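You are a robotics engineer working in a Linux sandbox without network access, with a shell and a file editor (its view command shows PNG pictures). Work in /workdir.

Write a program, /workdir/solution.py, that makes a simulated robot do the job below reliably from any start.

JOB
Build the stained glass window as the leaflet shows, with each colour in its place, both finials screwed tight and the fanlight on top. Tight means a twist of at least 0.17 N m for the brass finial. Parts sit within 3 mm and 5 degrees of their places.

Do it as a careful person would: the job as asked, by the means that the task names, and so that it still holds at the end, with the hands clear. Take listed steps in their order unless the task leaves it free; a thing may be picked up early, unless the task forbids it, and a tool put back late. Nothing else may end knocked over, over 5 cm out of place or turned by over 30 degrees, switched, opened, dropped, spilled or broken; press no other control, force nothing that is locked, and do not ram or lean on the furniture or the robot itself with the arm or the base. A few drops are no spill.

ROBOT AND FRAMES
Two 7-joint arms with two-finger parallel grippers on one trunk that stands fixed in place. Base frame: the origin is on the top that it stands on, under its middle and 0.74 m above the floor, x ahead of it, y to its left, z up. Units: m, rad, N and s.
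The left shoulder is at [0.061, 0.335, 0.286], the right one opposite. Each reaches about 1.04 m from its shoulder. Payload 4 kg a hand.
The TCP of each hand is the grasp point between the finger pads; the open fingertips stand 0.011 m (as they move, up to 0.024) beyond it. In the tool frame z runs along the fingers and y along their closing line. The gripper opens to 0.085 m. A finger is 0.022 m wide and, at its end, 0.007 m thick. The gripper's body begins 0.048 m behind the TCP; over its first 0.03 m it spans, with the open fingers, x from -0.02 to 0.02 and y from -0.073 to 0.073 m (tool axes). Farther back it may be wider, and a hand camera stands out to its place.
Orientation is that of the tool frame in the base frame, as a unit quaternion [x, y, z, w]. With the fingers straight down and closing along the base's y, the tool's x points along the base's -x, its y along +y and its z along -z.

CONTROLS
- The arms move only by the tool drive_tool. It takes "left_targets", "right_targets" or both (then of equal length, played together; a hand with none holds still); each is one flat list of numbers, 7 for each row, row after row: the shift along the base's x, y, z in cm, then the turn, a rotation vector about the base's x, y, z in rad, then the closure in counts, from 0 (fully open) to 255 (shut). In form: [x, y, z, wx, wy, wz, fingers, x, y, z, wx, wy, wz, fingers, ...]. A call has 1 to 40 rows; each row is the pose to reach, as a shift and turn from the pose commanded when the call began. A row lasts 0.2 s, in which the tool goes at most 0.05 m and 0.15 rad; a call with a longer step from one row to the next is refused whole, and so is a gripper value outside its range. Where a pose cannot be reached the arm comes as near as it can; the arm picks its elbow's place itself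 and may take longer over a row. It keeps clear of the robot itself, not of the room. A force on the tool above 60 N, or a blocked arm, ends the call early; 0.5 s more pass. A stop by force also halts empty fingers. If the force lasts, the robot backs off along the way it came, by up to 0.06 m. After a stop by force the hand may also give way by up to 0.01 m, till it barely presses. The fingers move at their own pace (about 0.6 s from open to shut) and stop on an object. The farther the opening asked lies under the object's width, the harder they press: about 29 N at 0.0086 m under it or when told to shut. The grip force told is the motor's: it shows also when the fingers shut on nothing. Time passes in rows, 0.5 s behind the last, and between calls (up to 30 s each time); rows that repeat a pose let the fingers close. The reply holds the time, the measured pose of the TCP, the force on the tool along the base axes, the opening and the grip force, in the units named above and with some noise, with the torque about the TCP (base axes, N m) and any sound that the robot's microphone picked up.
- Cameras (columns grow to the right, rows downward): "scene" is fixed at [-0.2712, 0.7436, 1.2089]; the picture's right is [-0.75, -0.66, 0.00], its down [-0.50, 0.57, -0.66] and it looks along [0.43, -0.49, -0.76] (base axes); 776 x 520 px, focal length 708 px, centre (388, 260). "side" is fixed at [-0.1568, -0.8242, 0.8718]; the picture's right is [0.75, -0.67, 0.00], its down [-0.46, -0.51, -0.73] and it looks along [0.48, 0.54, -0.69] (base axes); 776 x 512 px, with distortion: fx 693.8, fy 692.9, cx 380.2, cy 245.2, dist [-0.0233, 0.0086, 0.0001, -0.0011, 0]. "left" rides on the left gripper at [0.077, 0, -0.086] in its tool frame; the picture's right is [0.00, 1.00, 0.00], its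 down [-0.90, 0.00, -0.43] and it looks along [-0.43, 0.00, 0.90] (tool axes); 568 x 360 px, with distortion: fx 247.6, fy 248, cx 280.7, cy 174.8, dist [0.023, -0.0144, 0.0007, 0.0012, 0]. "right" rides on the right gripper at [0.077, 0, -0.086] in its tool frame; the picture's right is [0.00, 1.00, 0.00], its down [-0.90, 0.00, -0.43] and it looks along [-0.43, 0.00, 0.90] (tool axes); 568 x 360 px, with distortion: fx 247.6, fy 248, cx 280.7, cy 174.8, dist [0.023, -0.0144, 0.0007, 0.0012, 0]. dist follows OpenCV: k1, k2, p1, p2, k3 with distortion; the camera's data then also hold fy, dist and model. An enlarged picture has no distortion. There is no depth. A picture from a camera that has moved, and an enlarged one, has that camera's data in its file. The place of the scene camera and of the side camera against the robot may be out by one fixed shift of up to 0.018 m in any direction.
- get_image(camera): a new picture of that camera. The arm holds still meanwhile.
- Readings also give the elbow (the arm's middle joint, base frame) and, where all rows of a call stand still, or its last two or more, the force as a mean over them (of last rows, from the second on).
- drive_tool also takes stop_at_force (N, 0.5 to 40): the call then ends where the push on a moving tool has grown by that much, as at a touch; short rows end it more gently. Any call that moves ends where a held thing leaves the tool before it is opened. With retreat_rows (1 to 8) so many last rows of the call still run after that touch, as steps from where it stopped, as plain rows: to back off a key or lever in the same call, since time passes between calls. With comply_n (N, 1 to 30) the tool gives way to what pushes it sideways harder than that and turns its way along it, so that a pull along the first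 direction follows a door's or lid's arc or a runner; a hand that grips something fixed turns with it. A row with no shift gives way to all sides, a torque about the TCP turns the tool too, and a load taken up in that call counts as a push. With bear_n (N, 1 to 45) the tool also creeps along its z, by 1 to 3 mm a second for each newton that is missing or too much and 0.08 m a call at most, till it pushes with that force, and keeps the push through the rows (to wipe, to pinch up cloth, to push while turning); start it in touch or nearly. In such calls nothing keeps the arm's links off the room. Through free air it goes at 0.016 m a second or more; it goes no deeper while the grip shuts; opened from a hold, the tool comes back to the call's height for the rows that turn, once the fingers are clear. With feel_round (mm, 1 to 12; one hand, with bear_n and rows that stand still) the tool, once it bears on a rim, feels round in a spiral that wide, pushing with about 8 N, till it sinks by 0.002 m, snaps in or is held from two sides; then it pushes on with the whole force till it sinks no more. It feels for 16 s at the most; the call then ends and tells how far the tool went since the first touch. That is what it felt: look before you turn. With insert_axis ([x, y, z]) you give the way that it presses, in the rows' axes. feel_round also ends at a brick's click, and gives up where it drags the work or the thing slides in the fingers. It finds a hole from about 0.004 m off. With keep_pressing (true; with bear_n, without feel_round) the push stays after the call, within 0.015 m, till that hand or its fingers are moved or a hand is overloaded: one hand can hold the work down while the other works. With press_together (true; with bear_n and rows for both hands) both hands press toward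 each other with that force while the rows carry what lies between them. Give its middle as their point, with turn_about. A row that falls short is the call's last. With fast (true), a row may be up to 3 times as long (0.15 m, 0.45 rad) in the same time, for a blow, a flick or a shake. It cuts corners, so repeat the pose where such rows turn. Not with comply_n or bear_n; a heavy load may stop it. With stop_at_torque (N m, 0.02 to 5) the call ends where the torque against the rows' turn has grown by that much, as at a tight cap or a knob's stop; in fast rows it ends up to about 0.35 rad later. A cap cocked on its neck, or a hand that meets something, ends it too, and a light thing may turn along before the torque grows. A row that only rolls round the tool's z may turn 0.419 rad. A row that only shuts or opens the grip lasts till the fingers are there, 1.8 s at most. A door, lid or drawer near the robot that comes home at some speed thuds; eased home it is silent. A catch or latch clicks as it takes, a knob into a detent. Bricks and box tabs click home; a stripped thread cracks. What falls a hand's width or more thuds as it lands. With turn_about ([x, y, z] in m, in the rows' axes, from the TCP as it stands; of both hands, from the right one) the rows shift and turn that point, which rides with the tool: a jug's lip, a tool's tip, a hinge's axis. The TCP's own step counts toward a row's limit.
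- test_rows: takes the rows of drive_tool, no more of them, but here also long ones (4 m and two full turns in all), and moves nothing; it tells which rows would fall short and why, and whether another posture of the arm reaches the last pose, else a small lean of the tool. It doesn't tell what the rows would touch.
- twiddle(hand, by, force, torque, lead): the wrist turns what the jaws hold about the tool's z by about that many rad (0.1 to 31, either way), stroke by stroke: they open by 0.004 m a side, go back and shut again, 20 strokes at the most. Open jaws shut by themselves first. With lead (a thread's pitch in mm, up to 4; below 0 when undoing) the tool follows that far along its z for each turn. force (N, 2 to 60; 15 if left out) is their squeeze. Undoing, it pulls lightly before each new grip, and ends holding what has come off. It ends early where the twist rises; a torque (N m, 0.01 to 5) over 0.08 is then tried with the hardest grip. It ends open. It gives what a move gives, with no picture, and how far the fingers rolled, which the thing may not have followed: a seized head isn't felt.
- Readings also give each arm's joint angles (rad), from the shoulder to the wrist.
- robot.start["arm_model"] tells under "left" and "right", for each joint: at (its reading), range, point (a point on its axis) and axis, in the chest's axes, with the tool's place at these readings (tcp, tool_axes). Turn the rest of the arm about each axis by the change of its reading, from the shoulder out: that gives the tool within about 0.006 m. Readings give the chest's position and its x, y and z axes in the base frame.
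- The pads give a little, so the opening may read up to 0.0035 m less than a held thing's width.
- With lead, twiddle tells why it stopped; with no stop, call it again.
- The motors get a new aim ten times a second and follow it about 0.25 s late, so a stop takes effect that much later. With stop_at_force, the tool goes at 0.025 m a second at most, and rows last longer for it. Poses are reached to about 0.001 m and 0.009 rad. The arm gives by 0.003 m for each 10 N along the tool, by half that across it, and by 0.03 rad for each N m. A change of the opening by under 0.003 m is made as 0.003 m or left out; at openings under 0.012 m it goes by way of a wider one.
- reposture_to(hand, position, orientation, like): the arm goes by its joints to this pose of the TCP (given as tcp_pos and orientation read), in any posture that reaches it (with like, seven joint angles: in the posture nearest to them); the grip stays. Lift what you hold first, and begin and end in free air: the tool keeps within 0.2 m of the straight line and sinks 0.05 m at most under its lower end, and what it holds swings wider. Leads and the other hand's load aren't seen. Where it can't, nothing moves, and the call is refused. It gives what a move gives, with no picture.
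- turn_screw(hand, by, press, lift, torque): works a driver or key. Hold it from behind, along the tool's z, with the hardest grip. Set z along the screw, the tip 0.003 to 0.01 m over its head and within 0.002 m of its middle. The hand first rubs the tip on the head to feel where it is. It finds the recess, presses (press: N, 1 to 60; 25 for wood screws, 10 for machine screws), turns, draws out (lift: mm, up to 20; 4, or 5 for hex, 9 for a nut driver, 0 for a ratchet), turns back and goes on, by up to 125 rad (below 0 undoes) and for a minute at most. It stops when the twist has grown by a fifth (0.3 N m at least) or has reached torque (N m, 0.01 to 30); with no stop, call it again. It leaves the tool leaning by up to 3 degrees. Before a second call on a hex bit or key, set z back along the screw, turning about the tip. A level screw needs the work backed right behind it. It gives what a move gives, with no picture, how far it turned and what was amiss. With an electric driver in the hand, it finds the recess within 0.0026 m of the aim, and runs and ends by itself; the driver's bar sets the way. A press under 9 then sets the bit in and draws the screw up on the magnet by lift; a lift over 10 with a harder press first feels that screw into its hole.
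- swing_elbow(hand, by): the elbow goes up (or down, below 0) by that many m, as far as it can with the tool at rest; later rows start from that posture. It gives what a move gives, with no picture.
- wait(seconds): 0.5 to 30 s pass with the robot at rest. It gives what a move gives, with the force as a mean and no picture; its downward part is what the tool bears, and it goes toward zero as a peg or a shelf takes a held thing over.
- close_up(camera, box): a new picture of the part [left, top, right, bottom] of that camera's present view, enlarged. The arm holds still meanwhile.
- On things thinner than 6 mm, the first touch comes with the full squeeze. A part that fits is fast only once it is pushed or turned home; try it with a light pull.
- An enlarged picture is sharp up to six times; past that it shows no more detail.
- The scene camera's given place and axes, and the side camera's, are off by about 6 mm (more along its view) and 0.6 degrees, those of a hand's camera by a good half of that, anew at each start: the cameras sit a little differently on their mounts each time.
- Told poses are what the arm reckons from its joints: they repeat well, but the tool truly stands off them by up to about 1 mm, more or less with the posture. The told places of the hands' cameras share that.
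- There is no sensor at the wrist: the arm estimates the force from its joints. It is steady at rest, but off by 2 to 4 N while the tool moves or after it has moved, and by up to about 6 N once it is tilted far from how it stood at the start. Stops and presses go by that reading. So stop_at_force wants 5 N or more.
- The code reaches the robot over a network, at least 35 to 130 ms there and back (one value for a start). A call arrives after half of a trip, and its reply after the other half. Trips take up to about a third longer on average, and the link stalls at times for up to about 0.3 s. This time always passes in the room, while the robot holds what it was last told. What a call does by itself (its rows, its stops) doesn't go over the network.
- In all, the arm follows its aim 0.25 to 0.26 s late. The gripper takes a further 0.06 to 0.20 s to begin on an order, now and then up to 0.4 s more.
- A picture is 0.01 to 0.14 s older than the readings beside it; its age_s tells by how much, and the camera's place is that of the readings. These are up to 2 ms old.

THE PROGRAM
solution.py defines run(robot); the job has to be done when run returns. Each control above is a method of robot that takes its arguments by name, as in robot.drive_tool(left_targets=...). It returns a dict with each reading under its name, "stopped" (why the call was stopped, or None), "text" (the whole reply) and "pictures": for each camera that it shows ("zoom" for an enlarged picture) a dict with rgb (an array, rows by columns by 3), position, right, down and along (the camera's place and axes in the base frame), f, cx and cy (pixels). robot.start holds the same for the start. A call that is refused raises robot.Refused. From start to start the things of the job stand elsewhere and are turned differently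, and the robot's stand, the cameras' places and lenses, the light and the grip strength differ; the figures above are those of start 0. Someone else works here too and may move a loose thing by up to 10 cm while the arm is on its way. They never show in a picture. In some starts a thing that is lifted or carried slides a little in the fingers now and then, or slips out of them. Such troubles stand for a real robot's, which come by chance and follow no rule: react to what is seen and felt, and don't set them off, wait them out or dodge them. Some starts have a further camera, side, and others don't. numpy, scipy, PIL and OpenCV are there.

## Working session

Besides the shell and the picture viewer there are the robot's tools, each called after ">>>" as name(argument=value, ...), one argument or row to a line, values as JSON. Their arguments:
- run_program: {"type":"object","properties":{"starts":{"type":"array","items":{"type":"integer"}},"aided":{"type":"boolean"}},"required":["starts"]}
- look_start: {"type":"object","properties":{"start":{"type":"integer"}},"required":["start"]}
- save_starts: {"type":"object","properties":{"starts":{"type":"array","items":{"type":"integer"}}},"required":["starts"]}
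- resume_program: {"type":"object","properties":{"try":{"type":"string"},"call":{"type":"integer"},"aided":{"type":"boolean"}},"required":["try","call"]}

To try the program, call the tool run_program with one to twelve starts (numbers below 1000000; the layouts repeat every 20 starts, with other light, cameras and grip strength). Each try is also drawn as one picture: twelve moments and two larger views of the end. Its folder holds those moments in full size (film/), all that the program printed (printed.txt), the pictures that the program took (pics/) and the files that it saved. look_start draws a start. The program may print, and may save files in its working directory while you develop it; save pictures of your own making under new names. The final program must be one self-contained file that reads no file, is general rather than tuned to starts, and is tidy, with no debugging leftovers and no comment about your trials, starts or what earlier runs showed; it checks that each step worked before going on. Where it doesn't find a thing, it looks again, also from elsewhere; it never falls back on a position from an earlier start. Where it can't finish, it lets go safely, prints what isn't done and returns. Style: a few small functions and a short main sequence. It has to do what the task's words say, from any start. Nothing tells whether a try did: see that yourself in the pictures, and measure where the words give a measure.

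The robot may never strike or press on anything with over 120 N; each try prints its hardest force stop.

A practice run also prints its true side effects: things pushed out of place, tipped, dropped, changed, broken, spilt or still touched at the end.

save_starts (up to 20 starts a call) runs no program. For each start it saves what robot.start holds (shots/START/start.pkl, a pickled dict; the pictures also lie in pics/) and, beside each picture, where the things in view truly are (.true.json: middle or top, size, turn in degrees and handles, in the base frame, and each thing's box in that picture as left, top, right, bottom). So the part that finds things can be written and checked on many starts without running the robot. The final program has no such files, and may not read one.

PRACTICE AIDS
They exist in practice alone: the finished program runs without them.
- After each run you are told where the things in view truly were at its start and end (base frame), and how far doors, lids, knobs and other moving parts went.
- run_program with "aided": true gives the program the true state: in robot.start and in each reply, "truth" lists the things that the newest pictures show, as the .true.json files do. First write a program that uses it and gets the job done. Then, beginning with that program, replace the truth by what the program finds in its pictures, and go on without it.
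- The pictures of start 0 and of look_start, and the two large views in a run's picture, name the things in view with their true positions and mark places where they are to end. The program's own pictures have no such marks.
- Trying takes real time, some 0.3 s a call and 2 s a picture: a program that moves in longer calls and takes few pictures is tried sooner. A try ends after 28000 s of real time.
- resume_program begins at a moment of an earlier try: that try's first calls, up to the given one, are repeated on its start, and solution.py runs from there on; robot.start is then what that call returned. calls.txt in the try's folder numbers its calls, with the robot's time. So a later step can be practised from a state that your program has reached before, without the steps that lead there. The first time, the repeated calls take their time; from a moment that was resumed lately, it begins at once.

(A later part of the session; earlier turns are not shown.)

```bash
cd /workdir && cat src/7_act.py
```

```text
# ---------------------------------------------------------------- handling parts

ENGAGED = {"bar": 12, "pane": 15, "rail": 21, "finial": 2.5, "fanlight": 5}      # by how much a part has to go past its entry
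# How freely a part's pose between the pads is fitted, in mm and degrees. The camera can't tell how low the fanlight hangs.
PLAY = {"bar": (0.3, 0.4, 6, 0.15, 0.2, 0.3), "pane": (0.3, 0.7, 6, 0.7, 0.3, 0.3), "finial": (0.3, 0.7, 6, 2, 0.3, 0.3),
        "rail": (0.02, 0.02, 6, 0.02, 0.02, 0.02), "slot": (2, 4, 1, 0.02, 0.02, 0.02), "fanlight": (0.3, 1, 0.02, 0.02, 0.1, 0.1)}
RIM = {"bar": (0, 18, SILL_TOP), "finial": (0, 20, RAIL_TOP), "fanlight": (6, 0, 204)}      # where a part can be stood beside its place
TIGHT = 0.25      # N m
NUDGES = [(0, 0), (0, 1), (0, -1), (-1, 0), (1, 0), (-1, 1), (-1, -1), (1, 1), (1, -1), (0, 2), (0, -2)]


def look_round(bench, plan):
    """Pictures of a part from both sides and from where the hand sets out to take it."""
    arm, hover, views = plan.arm, plan.hand @ HOVER, []
    arm.open(plan.grip.opening)
    out = max(carry(inv(hover) @ plan.part.pose, plan.part.shape.corners)[:, 0].max() - 55, 0)      # to see a long part's end
    beside = (hover @ shift(x, y, -z) for x, y in ((out, 90), (0, -90), (out, -90), (60 + out, 0), (-60, 0)) for z in (25, 80))
    beside = (pose for pose in beside if arm.may_reach(pose) and bench.clear(arm, [hand_at(pose, arm.width)], 12))
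    for pose in beside:
        if len(views) < 2 and all(norm(view.told[:3, 3] - carry(pose, (77, 0, -86))) > 70 for view in views) and bench.go(arm, pose):
            views.append(arm.look())
    bench.travel(arm, hover, plan.hand)
    return views + [arm.look()]


def inspect(bench, place, parts):
    """Picks out a part for a place and makes sure of where and what it is; returns the plan for it."""
    plan, views = first_plan(bench, place, parts), []
    part = plan.part
    try:
        for _ in range(3):
            views += look_round(bench, plan)
            quality = identify(part, views, bench.in_sight(plan.arm))
            if quality < 0.4:
                break
            before, plan = plan, first_plan(bench, place, [part])
            way, spin = gap(before.hand, plan.hand)
            if norm(way) < 10 and norm(spin) < 0.15:
                break
    finally:
        bench.tried.append(plan)
    if quality < 0.55:
        raise Mishap(f"the {part} is not where it was")
    if part.colour and glass_colour(part, views, bench.loose) not in (part.colour, None):
        raise Mishap(f"the {part} is of another colour")
    return plan


def release(arm):
    """Opens the fingers, at first just a little so that the part settles between them, and draws them back."""
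    part, arm.held, width = arm.held, None, arm.width
    if part.bearer is arm:
        part.put(part.pose, None)
    arm.open(width + 4)
    arm.open(width + 16)
    arm.move(arm.aim @ HOVER)


def get_round(arm, plan):
    """Brings the open fingers round a part; tells whether they got far enough."""
    def gets_to(goal):      # one stop alone can be a jolt in the force reading
        return any(not arm.touch(goal) or norm(gap(arm.pose, goal)[0]) < 6 for _ in range(2))

    if hand_at(plan.hand, plan.grip.width).bottom > plan.part.bottom + 2:
        return gets_to(plan.hand)
    if gets_to(shift(z=12) @ plan.hand) and arm.touch(shift(z=-8) @ plan.hand):      # feel for the ground
        arm.follow(shift(z=1 + fingertip(plan.grip.width) - fingertip(arm.width)) @ arm.aim)      # closing fingers reach farther
    contact = plan.hand @ plan.held @ plan.grip.contact
    return hand_at(arm.aim, plan.grip.width).bottom < contact[2, 3] + 0.5


def pick(bench, plan, lift):
    """Grips a part and lifts it by so much, or takes it over from the other hand; tells whether it did."""
    arm, part, width = plan.arm, plan.part, plan.grip.width
    arm.open(plan.grip.opening)
    bench.travel(arm, plan.hand @ HOVER, plan.hand)
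    if not get_round(arm, plan):
        arm.follow(arm.aim @ HOVER)
        bench.tried.append(plan)
        return False
    arm.open(0)
    if abs(arm.width - width) > 4.5:
        raise Mishap(f"the fingers missed the {part}")
    giver, off = part.bearer, carry(inv(plan.hand), arm.pose[:3, 3]) * (1, 0, 1)
    part.bearer, part.local, arm.held = arm, shift(*-off) @ plan.held, part
    part.home = None if giver else part.pose
    if giver:
        release(giver)
        giver.park()
    else:
        arm.follow(shift(z=lift) @ arm.aim)
    return True


def see_held(bench, arm, view):
    """Measures how a part sits in the hand; it may have slid down in the fingers."""
    part, slot = arm.held, Part("slot", arm.held.local, arm)
    if part.kind == "rail" and fit(slot, [view], [], PLAY["slot"], reach=7) > 0.5:
        part.local = slot.local
    pads = carry(inv(part.local), (0, 0, fingertip(arm.width) - 12))
    poses = [shift(z=-slide) @ part.pose for slide in ((0,) if part.kind == "fanlight" else (0, 5, 10, 15))]
    return best_fit(part, poses, [view], bench.in_sight(arm), PLAY[part.kind], pivot=pads, reach=4)


def set_down(bench, arm, goal):
    """Lowers the held part until it stands, and lets go."""
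    bench.travel(arm, shift(z=40) @ goal @ inv(arm.held.local))
    arm.touch(shift(z=-4) @ goal @ inv(arm.held.local))
    release(arm)


def look_at_window(bench, arm, hand, *onward):
    """Takes a picture from beside the window, abreast of a pose of the hand, and measures the frame in it."""
    aside = bench.frame.pose[:3, 0] * (-100 if bench.frame.pose[0, 3] > 330 else 100)
    try:
        bench.travel(arm, shift(*aside) @ hand, *onward)
    except Mishap:
        bench.travel(arm, shift(*-aside) @ hand, *onward)
    view = arm.look()
    if fit(bench.frame, [view], bench.in_sight(arm), (1.5, 0.3, 0.2, 0.02, 0.02, 0.2), reach=4) < 0.4:
        raise Mishap("the frame is not where it was")
    return view


def leaning(bench, place, view):
    """How far the mouth of a place is off, as the bars beside a pane lean or the rail sits with its play."""
    off, slot = np.zeros(3), Part("slot", shift(z=POST_TOP), bench.frame)
    if place.kind == "fanlight" and fit(slot, [view], [view.arm.held], (1, 1.5, 0.02, 0.02, 0.02, 0.3), reach=3) > 0.6:
        off = slot.local[:3, 3] * (1, 1, 0)
    for bar in bench.built:
        if place.kind == "pane" and bar.kind == "bar" and abs(bar.local[1, 3] - place.local[1, 3]) < PITCH:
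            seen = Part("bar", bar.local, bench.frame)
            fit(seen, [view], [thing for thing in bench.in_sight(view.arm) if thing is not bar],
                (0.1, 0.1, 0.1, 1, 1, 0.1), pivot=(0, 0, 15), reach=4)
            off += carry(seen.local - bar.local, (0, 0, 174)) * (0.5, 0.5, 0)
    return off


def sound(arm, rim):
    """Stands the held part on the rim of its place, where the hand should be at this pose, to tell how low it hangs."""
    arm.follow(shift(z=28) @ rim)
    if arm.touch(shift(z=-15) @ rim):
        arm.held.put(shift(z=rim[2, 3] - 0.5 - arm.pose[2, 3]) @ arm.held.pose, arm)
    arm.follow(shift(z=18) @ arm.aim)


def lower_in(bench, arm, place, goal, nudge):
    """Measures, then feels the held part into its place; tells whether it went in."""
    def hand(x, y, z):
        return bench.frame.pose @ shift(x, place.local[1, 3] + y, z) @ inv(arm.held.local)

    entry, final = ENTRY[place.kind], (inv(bench.frame.pose) @ goal)[2, 3]
    view = look_at_window(bench, arm, hand(0, 0, entry + 30), hand(0, 0, entry + 30), hand(0, 0, final))
    if see_held(bench, arm, view) < 0.3:
        raise Mishap(f"the {place} sits askew in the fingers")
    x, y, _ = leaning(bench, place, view)
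    if place.kind in RIM:
        across, inward, level = RIM[place.kind]
        sound(arm, hand(x + across, y - np.copysign(inward, place.local[1, 3]), level))
    else:
        arm.follow(hand(x, y, entry + 28))
    for dx, dy in np.array(NUDGES) * nudge:
        arm.follow(hand(x + dx, y + dy, entry + 8))
        if place.kind != "pane":
            arm.touch(hand(x + dx, y + dy, final - 12))
        elif not arm.touch(hand(x + dx, y + dy, max(final, entry - 30))):
            arm.touch(hand(0, 0, final))
        if (inv(bench.frame.pose) @ arm.held.pose)[2, 3] < entry - ENGAGED[place.kind]:
            return True
        arm.follow(shift(z=8) @ arm.aim)
    arm.follow(hand(x, y, entry + 30))
    return False


def screw_on(arm):
    """Turns the held finial down its stud; tells whether it came tight."""
    for _ in range(7):
        why = arm.twiddle(31, TIGHT)
        if "torque asked for" in why:
            arm.twiddle(0.7, TIGHT + 0.1)      # as firm as the pads allow, since the wrist's reading is coarse
            return True
        if "nothing" in why:
            break
    return False


def is_filled(bench, arm, place):
    """Looks whether a part sits in a place."""
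    hand = hand_pose(carry(bench.frame.pose, (0, place.local[1, 3], 320 if place.kind in ("finial", "fanlight") else 260)), 90)
    hand = min((hand, turned(hand, Rotation.from_euler("z", np.pi))), key=lambda pose: norm(gap(arm.aim, pose)[1]))
    return sits(bench, place, [look_at_window(bench, arm, hand)])


def install(bench, plan, place):
    """Takes a part to its place and makes sure that it sits there."""
    arm = plan.arm
    on_stud = place.kind == "finial" and norm(plan.part.middle - place.middle) < 12
    if not pick(bench, plan, 0 if on_stud else 40):
        return
    if not on_stud and not any(lower_in(bench, arm, place, plan.goal, nudge) for nudge in (1.5, 2.2, 1.0)):
        raise Mishap(f"the {place} does not go in")
    fast = place.kind != "finial" or screw_on(arm)
    release(arm)
    if not (fast and is_filled(bench, arm, place)):
        raise Mishap(f"the {place} does not sit in its place")
    bench.accept(place)


def advance(bench, place):
    """One pick and place toward filling a place."""
    parts = [part for part in bench.loose if str(part) == str(place)]
    parts = [part for part in parts if part.bearer or norm(part.middle - place.middle) < 12] or parts
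    plan = inspect(bench, place, parts)
    if plan.purpose == "build":
        install(bench, plan, place)
    elif pick(bench, plan, 40):
        if plan.purpose == "set down":
            set_down(bench, plan.arm, plan.goal)
        else:
            bench.travel(plan.arm, plan.goal @ inv(plan.held))


def put_away(bench, arm):
    """Sets the held part back where it was taken from, else on a free spot, else straight down."""
    part = arm.held
    goals = [shift(*spot - (*part.middle[:2], part.bottom)) @ part.pose for spot in free_spots(bench, arm)]
    for goal in goals if part.home is None else [part.home] + goals:
        with contextlib.suppress(Mishap):
            return set_down(bench, arm, goal)
        if arm.width < 2:
            return None
    arm.touch(shift(z=-part.bottom - 4) @ arm.aim)
    return release(arm)


def let_go(bench):
    """Puts down whatever the hands hold, and takes them away."""
    for arm in sorted(bench.arms, key=lambda arm: bool(arm.held)):
        if arm.held and arm.width > 2:
            put_away(bench, arm)
        arm.held = None
        arm.open(max(arm.width, 22))
        arm.park()
        arm.open(85)


def build(robot):
    bench, mishaps, stale = Bench(robot), 0, True
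    while bench.open_places and mishaps < 25 and len(bench.tried) < 15:
        try:
            if stale:
                let_go(bench)
                survey(bench, 40 * bool(mishaps) + mishaps)
                stale = False
            else:
                advance(bench, bench.open_places[0])
        except (Mishap, robot.Refused) as mishap:
            print(mishap)
            stale, mishaps = True, mishaps + 1
    with contextlib.suppress(Mishap, robot.Refused):
        let_go(bench)
    print("Not done: " + ", ".join(map(str, bench.open_places)) if bench.open_places else "The window is built.")
```

```bash
cd /workdir && cat exp/hooks.py exp/mix.py && cat sm pr
```

```text
# ======================= dev hooks =======================
import pickle, time, traceback
np.set_printoptions(precision=2, suppress=True, linewidth=200)
LOG, STATE = [], dict(tag="", truth=None, time=0, calls=0, bench=None, seen={})
def six(T): return np.r_[T[:3,3], Rotation.from_matrix(T[:3,:3]).as_rotvec(degrees=True)]
def say(*a): print("#%d t=%.0f" % (STATE["calls"], STATE["time"]), *a)
class Spy:
    def __init__(s, robot): s._r = robot; s.start = robot.start; s.Refused = robot.Refused
    def __getattr__(s, name):
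        f = getattr(s._r, name)
        def call(**kw):
            STATE["calls"] += 1
            try: r = f(**kw)
            except s.Refused as e:
                say("   REFUSED", name, str(e)[:200]); raise
            if "time" in r: STATE["time"] = r["time"]
            if r.get("truth"): STATE["truth"] = r["truth"]
            if name in ("swing_elbow", "reposture_to"):
                a = next(a for a in STATE["bench"].arms if a.name == kw["hand"])
                if name == "swing_elbow" or abs(a.joints[0]) > 2 or abs(a.joints[2]) > 1.5: say("    posture", name, a.name, np.array(a.joints), a.elbow, "->", np.array(r[a.name + "_joint angles"]), np.array(r[a.name + "_elbow"]) * 1000, "tcp moved", (np.array(r[a.name + "_tcp_pos"]) * 1000 - a.pose[:3, 3]).round(1))
            if name != "test_rows":
                extra = [l for l in r["text"].split("\n") if l.startswith("heard") or "out of reach" in l]
                if name == "twiddle": extra = [l for l in r["text"].split("\n") if "rolled" in l or "heard" in l] + [r[kw["hand"] + "_tcp_pos"].__repr__()]
                if r.get("stopped") or extra: say("   ", name, (r.get("stopped") or "")[:70], [e[:260] for e in extra])
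            elif "every row is in reach" not in r["text"]: say("    unreachable:", r["text"][:110].replace("\n", " "))
            return r
        return call
def scene(b): return [(p.kind, p.pose, p.colour, getattr(p.bearer, "name", None) or getattr(p.bearer, "kind", None), p.local) for p in [b.frame, b.leaflet, *b.built, *b.loose] if p] if b else []
OUT = open("log.pks", "wb")
def flush():
    if LOG and LOG[-1]: pickle.dump(LOG[-1], OUT); OUT.flush(); LOG[-1] = None
_view_init = View.__init__
def _logged(self, picture, arm):
    _view_init(self, picture, arm); self.index = len(LOG)
    flush()
    LOG.append(dict(tag=STATE["tag"], hand=arm.name, pose=arm.pose, width=arm.width, pic=picture, error=arm.camera_error, truth=STATE["truth"], call=STATE["calls"], time=STATE["time"], before=scene(STATE["bench"])))
View.__init__ = _logged
_bench_init = Bench.__init__
def _bi(self, robot): _bench_init(self, robot); STATE["bench"] = self
Bench.__init__ = _bi
def wrap(name, before=None, after=None, tag=False):
    f = globals()[name]
    def g(*a, **k):
        old = STATE["tag"]
        if tag: STATE["tag"] = name
        memo = before(*a, **k) if before else None
        try: r = f(*a, **k)
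        finally:
            STATE["tag"] = old
            if tag and LOG and LOG[-1]: LOG[-1].setdefault("after", scene(STATE["bench"]))
        if after: after(r, memo, *a, **k)
        return r
    globals()[name] = g
def true_off(part):
    c = [(norm(np.array(t["centre"]) * 1000 - part.middle), t) for t in STATE["truth"] or [] if part.kind in t["name"]]
    if not c: return ""
    d, t = min(c, key=lambda e: e[0])
    return "true-est %s tilt %s" % (np.array(t["centre"]) * 1000 - part.middle, t.get("tilt")) if d < 40 else "no truth near"
QUAL = []
wrap("fit", after=lambda r, m, part, *a, **k: QUAL.append(round(float(r), 2)))
wrap("identify", after=lambda r, m, p, *a: setattr(p, "quality", float(r)))
wrap("sits", after=lambda r, m, b, p, v: len(v) > 1 and say("sits in survey", p, r, QUAL[-1]))
wrap("sweep", tag=True); wrap("calibrate", tag=True, after=lambda r, m, arm, frame, v: say("calibrated", arm.name, round(r, 2), six(arm.camera_error), six(frame.pose)))
def _surveyed(r, m, b, stray):
    say("survey: frame", six(b.frame.pose)[[0, 1, 5]], "leaflet", six(b.leaflet.pose)[[0, 1, 5]], len(b.loose), "loose of", len(b.open_places), "pic", len(LOG) - 1)
    for p in b.loose:
        if p.kind not in ("pane", "bar") or p.pose[2, 2] < .99 or getattr(p, "quality", 1) < .6: say("    ", p, p.middle.round(), "up", p.pose[:3, 2], round(getattr(p, "quality", 0), 2), true_off(p))
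wrap("survey", after=_surveyed, tag=True)
wrap("advance", before=lambda b, place: say("==== place", place, place.local[1:3, 3]))
wrap("look_round", tag=True)
def _ident(r, m, part, views, others):
    if STATE["tag"] == "inspect":
        say("inspected", part, "q", round(r, 2), "moved", (part.middle - m[0]).round(1), "turned", round(angle(m[1][:3, 2], part.pose[:3, 2])), round(angle(m[1][:3, 0], part.pose[:3, 0])), "up", part.pose[:3, 2], true_off(part), "pics", views[0].index, views[-1].index)
        LOG[-1]["after"] = scene(STATE["bench"])
wrap("identify", before=lambda p, *a: (p.middle, p.pose), after=_ident)
wrap("inspect", tag=True)
wrap("pick", tag=True, before=lambda b, p, lift: say("pick", p.arm.name, p.part, p.part.middle.round(), p.purpose, "approach", p.hand[:3, 2], "cam", p.hand[:3, 0], "goal", p.goal[:3, 3].round()), after=lambda r, m, b, p, lift: say("picked w=%.1f" % p.arm.width, "off plan", (inv(p.held) @ p.part.local)[:3, 3]) if r else print("fingers blocked"))
wrap("look_at_window", before=lambda b, *a: b.frame.pose, after=lambda r, m, b, *a: say("   frame q", QUAL[-1], "moved", six(inv(m) @ b.frame.pose)[[0, 1, 2, 5]], "pic", r.index))
wrap("see_held", before=lambda b, arm, v: arm.held.local, after=lambda r, m, b, arm, v: say("   held q", round(r, 2), "moved", six(inv(m) @ arm.held.local), true_off(arm.held)))
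wrap("leaning", after=lambda r, m, b, place, v: place.kind == "pane" and say("   lean", r[:2]))
wrap("lower_in", tag=True, after=lambda r, m, b, arm, place, *a: say("   in" if r else "   NOT IN", (inv(place.pose) @ arm.held.pose)[:3, 3]))
wrap("is_filled", tag=True, after=lambda r, m, b, arm, place: say("   filled" if r else "   NOT FILLED", "q", QUAL[-1], true_off(place)))
wrap("set_down", tag=True, before=lambda b, arm, goal: say("set down", arm.held, six(goal)))
wrap("sound", before=lambda arm, *a: arm.held.local, after=lambda r, m, arm, *a: say("   sounded", six(inv(m) @ arm.held.local)[:3]))
wrap("screw_on", after=lambda r, m, *a: say("   screwed", r))
def dump():
    flush(); print("peak MB", __import__("resource").getrusage(0).ru_maxrss // 1024, "cpu", round(time.process_time())); print("\n" * 3000)
class Enough(BaseException): pass
def _limit(b):
    STATE["n"] = STATE.get("n", 0) + 1
    if STATE["n"] > LIMIT: raise Enough
wrap("let_go", before=_limit)
def run(robot):
    t = time.time()
    try: build(Spy(robot))
    except Enough: print("ENOUGH")
    except Exception: traceback.print_exc(file=__import__("sys").stdout)
    finally: print("real", round(time.time() - t)); dump()
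LIMIT = 3
SIG = {3: [0.4593, 0.0213, 0.3645, 0.5229, -0.4934, 0.2881], 8: [0.4533, 0.0794, 0.3074, 0.5299, -0.4812, 0.2873], 5: [0.4566, 0.0515, 0.3643, 0.4543, -0.2987, 0.3228], 17: [0.4588, 0.0398, 0.3653, 0.4572, -0.3583, 0.2929], 9: [0.5435, 0.0061, 0.2894, 0.5049, -0.4498, 0.2736], 2: [0.5378, 0.0776, 0.3122, 0.379, -0.2605, 0.3465], 11: [0.3691, 0.0736, 0.3563, 0.4027, -0.3653, 0.2998], 13: [0.4599, 0.0005, 0.3643, 0.4377, -0.3226, 0.3169], 6: [0.541, 0.0521, 0.2983, 0.3858, -0.2519, 0.3588], 14: [0.4561, 0.0597, 0.3651, 0.5077, -0.3961, 0.257], 19: [0.4566, 0.0536, 0.3643, 0.3925, -0.3764, 0.35], 7: [0.4583, -0.0374, 0.3652, 0.4793, -0.439, 0.3248], 0: [0.5366, 0.0851, 0.306, 0.308, -0.7236, 0.264], 10: [0.4563, 0.0556, 0.3648, 0.4268, -0.338, 0.2957], 18: [0.4525, 0.081, 0.3542, 0.4563, -0.2966, 0.2706], 15: [0.5406, 0.0546, 0.303, 0.3707, -0.2718, 0.3554], 12: [0.54, 0.0641, 0.31, 0.397, -0.3714, 0.3364], 16: [0.452, 0.0817, 0.3415, 0.4473, -0.3088, 0.2758], 4: [0.459, 0.03, 0.3644, 0.5381, -0.407, 0.2942], 1: [0.4598, 0.0068, 0.3649, 0.46, -0.4017, 0.3641]}
LIMIT, MODE, DROPS = 12, {}, Counter()
_run = run
def run(robot):
    here = np.r_[robot.start["left_tcp_pos"], robot.start["right_tcp_pos"]]
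    MODE.update(next((MODES[k] for k in SIG if k in MODES and norm(here - SIG[k]) < 0.002), MODES.get("*", {})))
    _run(robot)
_see = see_held
def see_held(bench, arm, view):
    kind = arm.held.kind
    DROPS[kind] += 1
    if DROPS[kind] in MODE.get("drop", {}).get(kind, ()):
        say("DROPPING", kind); print("dropped on purpose")
        arm.robot.drive_tool(**{arm.name + "_targets": [0, 0, 0, 0, 0, 0, 150] * 2})
        arm.open(0); arm.move(shift(z=5) @ arm.aim)
    return _see(bench, arm, view)
_advance = advance
def advance(bench, place):
    fallen = any(p.kind == "pane" and p.pose[2, 2] < 0.9 for p in bench.loose)
    if place.kind in MODE.get("skip", ()) and (place.kind != "pane" or len(bench.built) >= 3 + MODE.get("panes", 0) and not fallen):
        bench.open_places[:] = [p for p in bench.open_places if p.kind != place.kind]
        return
    _advance(bench, place)
def _torque(r, m, arm):
    if not (r and MODE.get("torque")): return
    arm.open(0)
    base = arm.pose
    for a in (0, .01, .02, .03, .045, .06, .09, .12, 0.1):
        goal = base @ turn(z=np.degrees(a))
        rep = arm.read(arm.robot.drive_tool(**arm.rows([goal] * 4))); arm.aim = goal
        say("    torque test", a, "turned %.3f" % np.radians(six(inv(base) @ arm.pose)[5]), rep[arm.name + "_ft_torque"])
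wrap("screw_on", after=_torque)
_advance2, NADV = advance, [0]
def advance(bench, place):
    NADV[0] += 1
    what = MODE.get("fool", {}).get(NADV[0])
    if what:
        say("FOOLING", what); print("fooled on purpose")
        for p in ([bench.frame] if what[0] == "frame" else [p for p in bench.loose if p.kind == what[0]]):
            p.local = shift(*what[1:3]) @ p.local @ turn(z=what[3])
    _advance2(bench, place)
#!/usr/bin/env python3
# sm RUN [context]: compact summary of runs
import sys,glob,re
n=int(sys.argv[2]) if len(sys.argv)>2 else 2
for d in sorted(glob.glob(f'/workdir/runs/{sys.argv[1]}*'),key=lambda d:(d.split('_')[0],int(d.split('start')[-1].split('_')[0]))):
    L=[l.rstrip() for l in open(d+'/printed.txt') if l.strip()]
    said={};seq=[];out=[];last=0;keep=[]
    for l in L:
        m=re.match(r'#(\d+) t=(\d+) +(.*)',l)
        if not m:
            if l.startswith(('real','peak')): seq.append(l.replace('peak MB','MB')); continue
            if l.startswith('The window'): seq.append('BUILT'); continue
            said[l]=said.get(l,0)+1
            if said[l]>2: keep=[]; seq.append('!'); continue
            out+=['      '+k[:175] for k in keep[-n:] if n]+['   !! '+l[:200]]; keep=[]; seq.append('!'); continue
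        c,t,s=int(m[1]),m[2],m[3]
        if not re.match(r'frame q|unreachable|posture|drive_tool stopped in row \d+ \(\w+ hand\): the force|twiddle  ',s): keep.append(re.sub(' +',' ',l))
        if s.startswith('held q'):
            last=c; v=[float(x) for x in re.search(r'\[(.*?)\]',s)[1].split()]
            if abs(v[2])>4: seq.append('s%.0f'%-v[2])
        if s.startswith('sounded'): last=c; seq.append('snd'+re.search(r'\[(.*?)\]',s)[1].split()[2])
        if s.startswith('pick '): kind=re.search('bar|pane|rail|finial|fanlight',s)[0][:2]; seq+=[kind+':'+p for p in('set down','hand over') if p in s]
        if s.startswith('in '): k=(c-last-2)//3; seq.append(kind+(str(k) if k>0 else ''))
        if s.startswith('NOT IN'): seq.append(kind+'X')
    print(d.split('/')[-1],'t='+t,' '.join(seq)); 
    for o in out: print(o)
#!/bin/bash
# pr RUN [grep -v pattern]
for d in /workdir/runs/$1*; do echo "--- $d"; grep -v '^$' $d/printed.txt | grep -v "${2:-^$}" | cut -c1-${W:-200}; done
```

```bash
cd /workdir && cat src/1_geometry.py src/2_vision.py
```

```text
"""Builds the stained glass window of the leaflet.

Lengths are in mm, poses are 4 x 4 matrices in the base frame. A part's own axes are those it has in
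the window: x across the window, y along it, z up, with the origin under its middle.
"""
import contextlib
import functools
import itertools
from collections import Counter, namedtuple

import cv2
import numpy as np
from numpy.linalg import inv, norm
from scipy.spatial import ConvexHull
from scipy.spatial.transform import Rotation


# ---------------------------------------------------------------- poses and shapes

def pose_of(position, rotation):
    pose = np.eye(4)
    pose[:3, :3], pose[:3, 3] = rotation.as_matrix(), position
    return pose


def shift(x=0.0, y=0.0, z=0.0):
    return pose_of((x, y, z), Rotation.identity())


def turn(x=0.0, y=0.0, z=0.0):
    return pose_of((0, 0, 0), Rotation.from_rotvec((x, y, z), degrees=True))


def motion(six):
    """The pose for a shift in mm followed by a rotation vector in degrees."""
    return shift(*six[:3]) @ turn(*six[3:])


def carry(pose, points):
    return np.asarray(points, float) @ pose[:3, :3].T + pose[:3, 3]


def gap(start, end):
    """The shift (mm) and the turn (rad) from one pose to another, in base axes."""
    return end[:3, 3] - start[:3, 3], Rotation.from_matrix(end[:3, :3] @ start[:3, :3].T).as_rotvec()


def between(start, end, step, twist):
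    """Poses on the straight way from start to end, at most step mm and twist rad apart."""
    way, spin = gap(start, end)
    count = int(max(norm(way) / step, norm(spin) / twist)) + 1
    first = Rotation.from_matrix(start[:3, :3])
    return [pose_of(start[:3, 3] + way * k, Rotation.from_rotvec(spin * k) * first)
            for k in np.arange(1, count + 1) / count]


def turned(pose, rotation):
    """A pose turned on the spot by a rotation in base axes."""
    return pose_of(pose[:3, 3], rotation * Rotation.from_matrix(pose[:3, :3]))


def angle(a, b):
    return np.degrees(np.arccos(np.clip(np.dot(a, b) / norm(a) / norm(b), -1, 1)))


def box(xs, ys, zs):
    """Corners of a box; a single number stands for plus and minus that much."""
    return np.array(list(itertools.product(*[(-s, s) if np.isscalar(s) else s for s in (xs, ys, zs)])), float)


def lathe(*rings, y=0.0, sides=12):
    """Corners of an upright round solid, from (radius, height) pairs."""
    turns = np.arange(sides) * 2 * np.pi / sides
    return np.array([(r * np.cos(a), y + r * np.sin(a), z) for r, z in rings for a in turns])


class Shape:
    """A union of convex solids, with points sampled along their edges."""

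    def __init__(self, *solids, spacing=2.5):
        self.solids, self.corners, self.planes, samples = solids, np.vstack(solids), [], []
        self.middle = (self.corners.min(0) + self.corners.max(0)) / 2
        self.radius = norm(self.corners - self.middle, axis=1).max()
        for solid in solids:
            hull = ConvexHull(solid)
            normals = hull.equations[:, :3]
            self.planes.append(np.unique(hull.equations.round(4), axis=0))
            for i, j in ((i, j) for i, near in enumerate(hull.neighbors) for j in near if i < j):
                if normals[i] @ normals[j] < 0.9999:
                    a, b = solid[np.intersect1d(hull.simplices[i], hull.simplices[j])]
                    count = int(norm(b - a) / spacing) + 2
                    samples += [(a + (b - a) * (k + 0.5) / count, (b - a) / norm(b - a), normals[i], normals[j])
                                for k in range(count)]
        self.edges, self.tangents, self.left_faces, self.right_faces = np.array(samples).transpose(1, 0, 2)

    def distance(self, points):
        """About how far points lie outside the shape (below 0: inside)."""
        return np.min([(points @ planes[:, :3].T + planes[:, 3]).max(1) for planes in self.planes], axis=0)


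PITCH = 60.5       # from bar to bar
POST_Y = 125.0     # from the frame's middle to a stud
SILL_TOP, POST_TOP, RAIL_TOP = 30.0, 180.0, 194.0
FOOT = 14.0        # the straight part under the fanlight's arc
ARC = [(x, 75 * np.cos(a), FOOT + 75 * np.sin(a)) for x in (-3.1, 3.1) for a in np.linspace(0, np.pi, 25)]
SHAPES = {
    "frame": Shape(np.vstack([box(19.5, 146, (23, 25.5)), box(9, 135, (14, SILL_TOP))]),
                   *[box(9, (113 * s, 135 * s), (SILL_TOP, POST_TOP)) for s in (-1, 1)],
                   *[lathe((3, POST_TOP), (3, 204.5), y=POST_Y * s) for s in (-1, 1)]),
    "bar": Shape(np.vstack([box(6, 2, (0,)), box(8.8, 4.8, (6, 23))]), box(9, 8.8, (23, 173.8)),
                 lathe((2.5, 173.8), (2.5, 181), (0.6, 186.5), sides=8)),
    "pane": Shape(box(3.1, 24.8, (0.3, 49.7))),
    "rail": Shape(box(12, 140, (0, 14)), box(9.5, 81.5, (14, 24))),
    "slot": Shape(box(3.6, 76, (23.5, 24))),
    "finial": Shape(lathe((9, 0), (9, 3), (6, 7)), lathe((6, 7), (12.3, 12.5), (12.3, 23.5), (0.8, 39.3))),
    "fanlight": Shape(np.vstack([box(3.1, 75, (0,)), ARC])),
    "slab": Shape(box(50, 165, (0, 24)), spacing=8),
    "leaflet": Shape(np.vstack([box((0, 170), 212, (0,)), box((150, 155), 212, (265,))]), spacing=8),
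    "drawings": Shape(*[carry(turn(y=30), box(4, *spans)) for spans in (((68, 138), (28, 75)), ((-180, -19), (38, 59)))]),
}


# ---------------------------------------------------------------- pictures

class Part:
    """A thing with a pose, told from whatever bears it: the table (None), the frame or a hand."""

    def __init__(self, kind, local, bearer=None, colour=None, shape=None):
        self.kind, self.local, self.bearer, self.colour = kind, local, bearer, colour
        self.shape, self.home = shape or SHAPES[kind], None

    def __str__(self):
        return f"{self.colour} {self.kind}" if self.colour else self.kind

    @property
    def pose(self):
        return self.local if self.bearer is None else self.bearer.pose @ self.local

    @property
    def middle(self):
        return carry(self.pose, self.shape.middle)

    @property
    def bottom(self):
        return carry(self.pose, self.shape.corners)[:, 2].min()

    def put(self, pose, bearer):
        self.bearer, self.local = bearer, pose if bearer is None else inv(bearer.pose) @ pose

    def solids(self):
        return [carry(self.pose, solid) for solid in self.shape.solids]


def separation(one, other):
    """About how far two things are apart, up to 40 mm."""
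    if norm(one.middle - other.middle) > one.shape.radius + other.shape.radius + 40:
        return 40.0
    least = 40.0
    for a, b in ((one, other), (other, one)):
        points = carry(inv(b.pose) @ a.pose, a.shape.edges)
        points = points[((points > b.shape.corners.min(0) - 40) & (points < b.shape.corners.max(0) + 40)).all(1)]
        least = b.shape.distance(points).min(initial=least)
    return least


class View:
    """A picture from a hand's camera, free of distortion, with the fingers masked out."""

    def __init__(self, picture, arm):
        self.arm = arm
        axes = np.array([picture[key] for key in ("right", "down", "along")]).T
        self.told = pose_of(1000 * np.array(picture["position"]), Rotation.from_matrix(axes))
        self.lens = np.array([[picture["f"], 0, picture["cx"] - 0.5],
                              [0, picture.get("fy", picture["f"]), picture["cy"] - 0.5], [0, 0, 1]])
        rgb = cv2.undistort(np.float32(picture["rgb"]), self.lens, np.array(picture.get("dist", [0.0] * 5)))
        rgb = cv2.GaussianBlur(rgb, (0, 0), 0.7)
        self.rgb = np.uint8(rgb + 0.5)
        # Shade leaves this tint as it is. It is the same for table and trays, higher for wood and lower for brass.
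        self.tint = np.log(rgb + 4) @ np.float32([1, -2, 1])
        self.masked = self.draw([carry(arm.pose, solid) for solid in fingers(arm.width, 3)])
        self.masked[:3], self.masked[-3:], self.masked[:, :3], self.masked[:, -3:] = 1, 1, 1, 1

    @property
    def pose(self):
        return self.told @ self.arm.camera_error

    def project(self, points):
        """The pixels and depths of points."""
        inside = carry(inv(self.pose), points)
        depth = np.maximum(inside[:, 2], 3.0)
        return inside[:, :2] / depth[:, None] * self.lens.diagonal()[:2] + self.lens[:2, 2], depth

    def draw(self, solids):
        """A mask of the pixels that convex solids cover."""
        mask = np.zeros(self.tint.shape, np.uint8)
        for solid in solids:
            pixels, depth = self.project(solid)
            if depth.max() > 20:
                outline = cv2.convexHull(np.clip(pixels, -8000, 8000).astype(np.float32))
                cv2.fillConvexPoly(mask, np.round(outline * 4).astype(np.int32), 1, shift=2)
        return mask

    def shows(self, points):
        return sample(self.masked, self.project(points)[0]) == 0

    def hidden(self, part, others):
        """A mask of where the fingers or other parts keep a part's outline from showing."""
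        return self.masked | self.draw([solid for other in others if other is not part for solid in other.solids()])


def sample(image, pixels):
    """An image's values at pixels; beyond its border the border's own."""
    index = np.clip(np.rint(pixels), 0, np.array(image.shape[1::-1]) - 1).astype(int)
    return image[index[..., 1], index[..., 0]]


def outline(view, part, covered):
    """Where the part should stand out against a bright ground: points, their pixels and outward normals."""
    shape, pose = part.shape, part.pose
    rays = shape.edges - carry(inv(pose), view.pose[:3, 3])
    rim = (rays * shape.left_faces).sum(1) * (rays * shape.right_faces).sum(1) < 0
    if part.bearer is None and part.kind in ("bar", "pane", "fanlight") and pose[2, 2] > 0.9:
        rim &= shape.edges[:, 2] > 14      # the foot is hidden in its holder
    points = carry(pose, shape.edges[rim])
    pixels, depth = view.project(points)
    along = view.project(carry(pose, (shape.edges + shape.tangents)[rim]))[0] - pixels
    outward = view.project(carry(pose, (shape.edges + shape.left_faces + shape.right_faces)[rim]))[0] - pixels
    normals = along[:, ::-1] * (1, -1) / (norm(along, axis=1, keepdims=True) + 1e-9)
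    normals *= np.sign((normals * outward).sum(1, keepdims=True))
    scale = view.lens[0, 0] / depth
    probes = pixels[:, None] + normals[:, None] * np.stack([2 + 0 * scale, 3 + 1.5 * scale], 1)[..., None]
    clear = ~sample(covered, probes).any(1) & (sample(view.masked, pixels) == 0)
    return points[clear], pixels[clear], normals[clear], scale[clear]


def edge_offsets(view, pixels, normals, reach, part):
    """How far along its normal, within reach pixels, each pixel meets the end of a part's wood or brass."""
    steps = np.arange(-np.ceil(reach.max()) - 2.5, np.ceil(reach.max()) + 2.6, 0.5)
    lines = (pixels[:, None] + normals[:, None] * steps[:, None]).astype(np.float32)
    rgb, tint = (np.float32(cv2.remap(image, lines, None, cv2.INTER_LINEAR, borderMode=cv2.BORDER_REPLICATE))
                 for image in (view.rgb, view.tint))
    change = norm(rgb[:, 5:-1] - rgb[:, 1:-5], axis=2)
    inner, outer = rgb[:, 2:-6], rgb[:, 6:-2]
    contrast = change[:, 1:-1] / (norm(inner + outer, axis=2) + 35)
    shadowed = part.kind != "slot" and not isinstance(part.bearer, Arm)      # only the tint tells a part from its shadow
    fading = (tint[:, :-8] - tint[:, 8:]) * (-1 if part.kind == "finial" else shadowed)
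    likely = np.clip(fading / 0.2 + 0.2 * (outer[..., 2] > inner[..., 2]), 0, 1)
    peaks = (change[:, 1:-1] >= change[:, :-2]) & (change[:, 1:-1] > change[:, 2:])
    merit = peaks * contrast * likely * np.maximum(1 - (steps[4:-4] / (reach[:, None] + 0.5)) ** 2, 0)
    rows, best = np.arange(len(pixels)), merit.argmax(1)
    before, peak, after = (change[rows, best + k] for k in range(3))
    offsets = steps[best + 4] + 0.25 * (after - before) / np.maximum(2 * peak - before - after, 1e-6)
    return np.where(merit.max(1) > 0.03, offsets, np.nan)


def misfits(view, part, hidden, reach):
    """The outline's misfit in mm, with its points and the directions in space that it is measured in."""
    points, pixels, normals, scale = outline(view, part, hidden | view.draw(part.solids()))
    if not len(points):
        return np.zeros(0), points, points, scale
    offsets = edge_offsets(view, pixels, normals, np.maximum(reach * scale, 2), part)
    inside = carry(inv(view.pose), points)
    directions = np.c_[normals, -(normals * inside[:, :2]).sum(1) / inside[:, 2]] @ view.pose[:3, :3].T
    return offsets / scale, points, directions, scale


def leverage(pose, points, directions):
    """How a small motion about a pose's axes moves points in their directions."""
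    turning = np.cross(points - pose[:3, 3], directions) * np.radians(1)
    return np.c_[directions @ pose[:3, :3], turning @ pose[:3, :3]]


def fit(part, views, others, slack, pivot=None, reach=6.0, arm=None):
    """Moves the part until its outline lies on the views' edges; returns the share that does.

    slack is how far it may be off, in mm and degrees, about its pivot. With an arm, the error of that
    arm's camera is fitted as well.
    """
    about = shift(*(part.shape.middle if pivot is None else pivot))
    stiffness = 1 / np.r_[slack, np.array([3, 3, 3, 0.4, 0.4, 0.4]) * (1 if arm else 1e-6)] ** 2
    moved, masks = np.zeros(12), [view.hidden(part, others) for view in views]
    for width in reach * np.array([1, 1, 0.7, 0.5, 0.35, 0.25, 0.2]):
        matrix, wanted = np.diag(stiffness), -stiffness * moved
        for view, hidden in zip(views, masks):
            offsets, points, directions, scale = misfits(view, part, hidden, width)
            rows = np.c_[leverage(part.pose @ about, points, directions), -leverage(view.pose, points, directions)]
            noise = 0.3 + 0.7 / scale
            weights = np.nan_to_num(1 / (1 + (offsets / np.maximum(width / 2, 0.5 / scale)) ** 2) ** 2 / noise ** 2)
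            matrix += rows.T @ (rows * weights[:, None])
            wanted += rows.T @ (weights * np.nan_to_num(offsets))
        change = np.linalg.solve(matrix, wanted)
        moved += change
        part.local = part.local @ about @ motion(change[:6]) @ inv(about)
        if arm:
            arm.camera_error = arm.camera_error @ motion(change[6:])
    return agreement(part, views, masks)


def agreement(part, views, masks):
    """The share of the part's outline that lies on an edge in the views."""
    found = [misfits(view, part, hidden, 1.5) for view, hidden in zip(views, masks)]
    close = np.concatenate([np.abs(offsets) < 0.5 + 0.7 / scale for offsets, _, _, scale in found])
    return close.sum() / (len(close) + 5)
```

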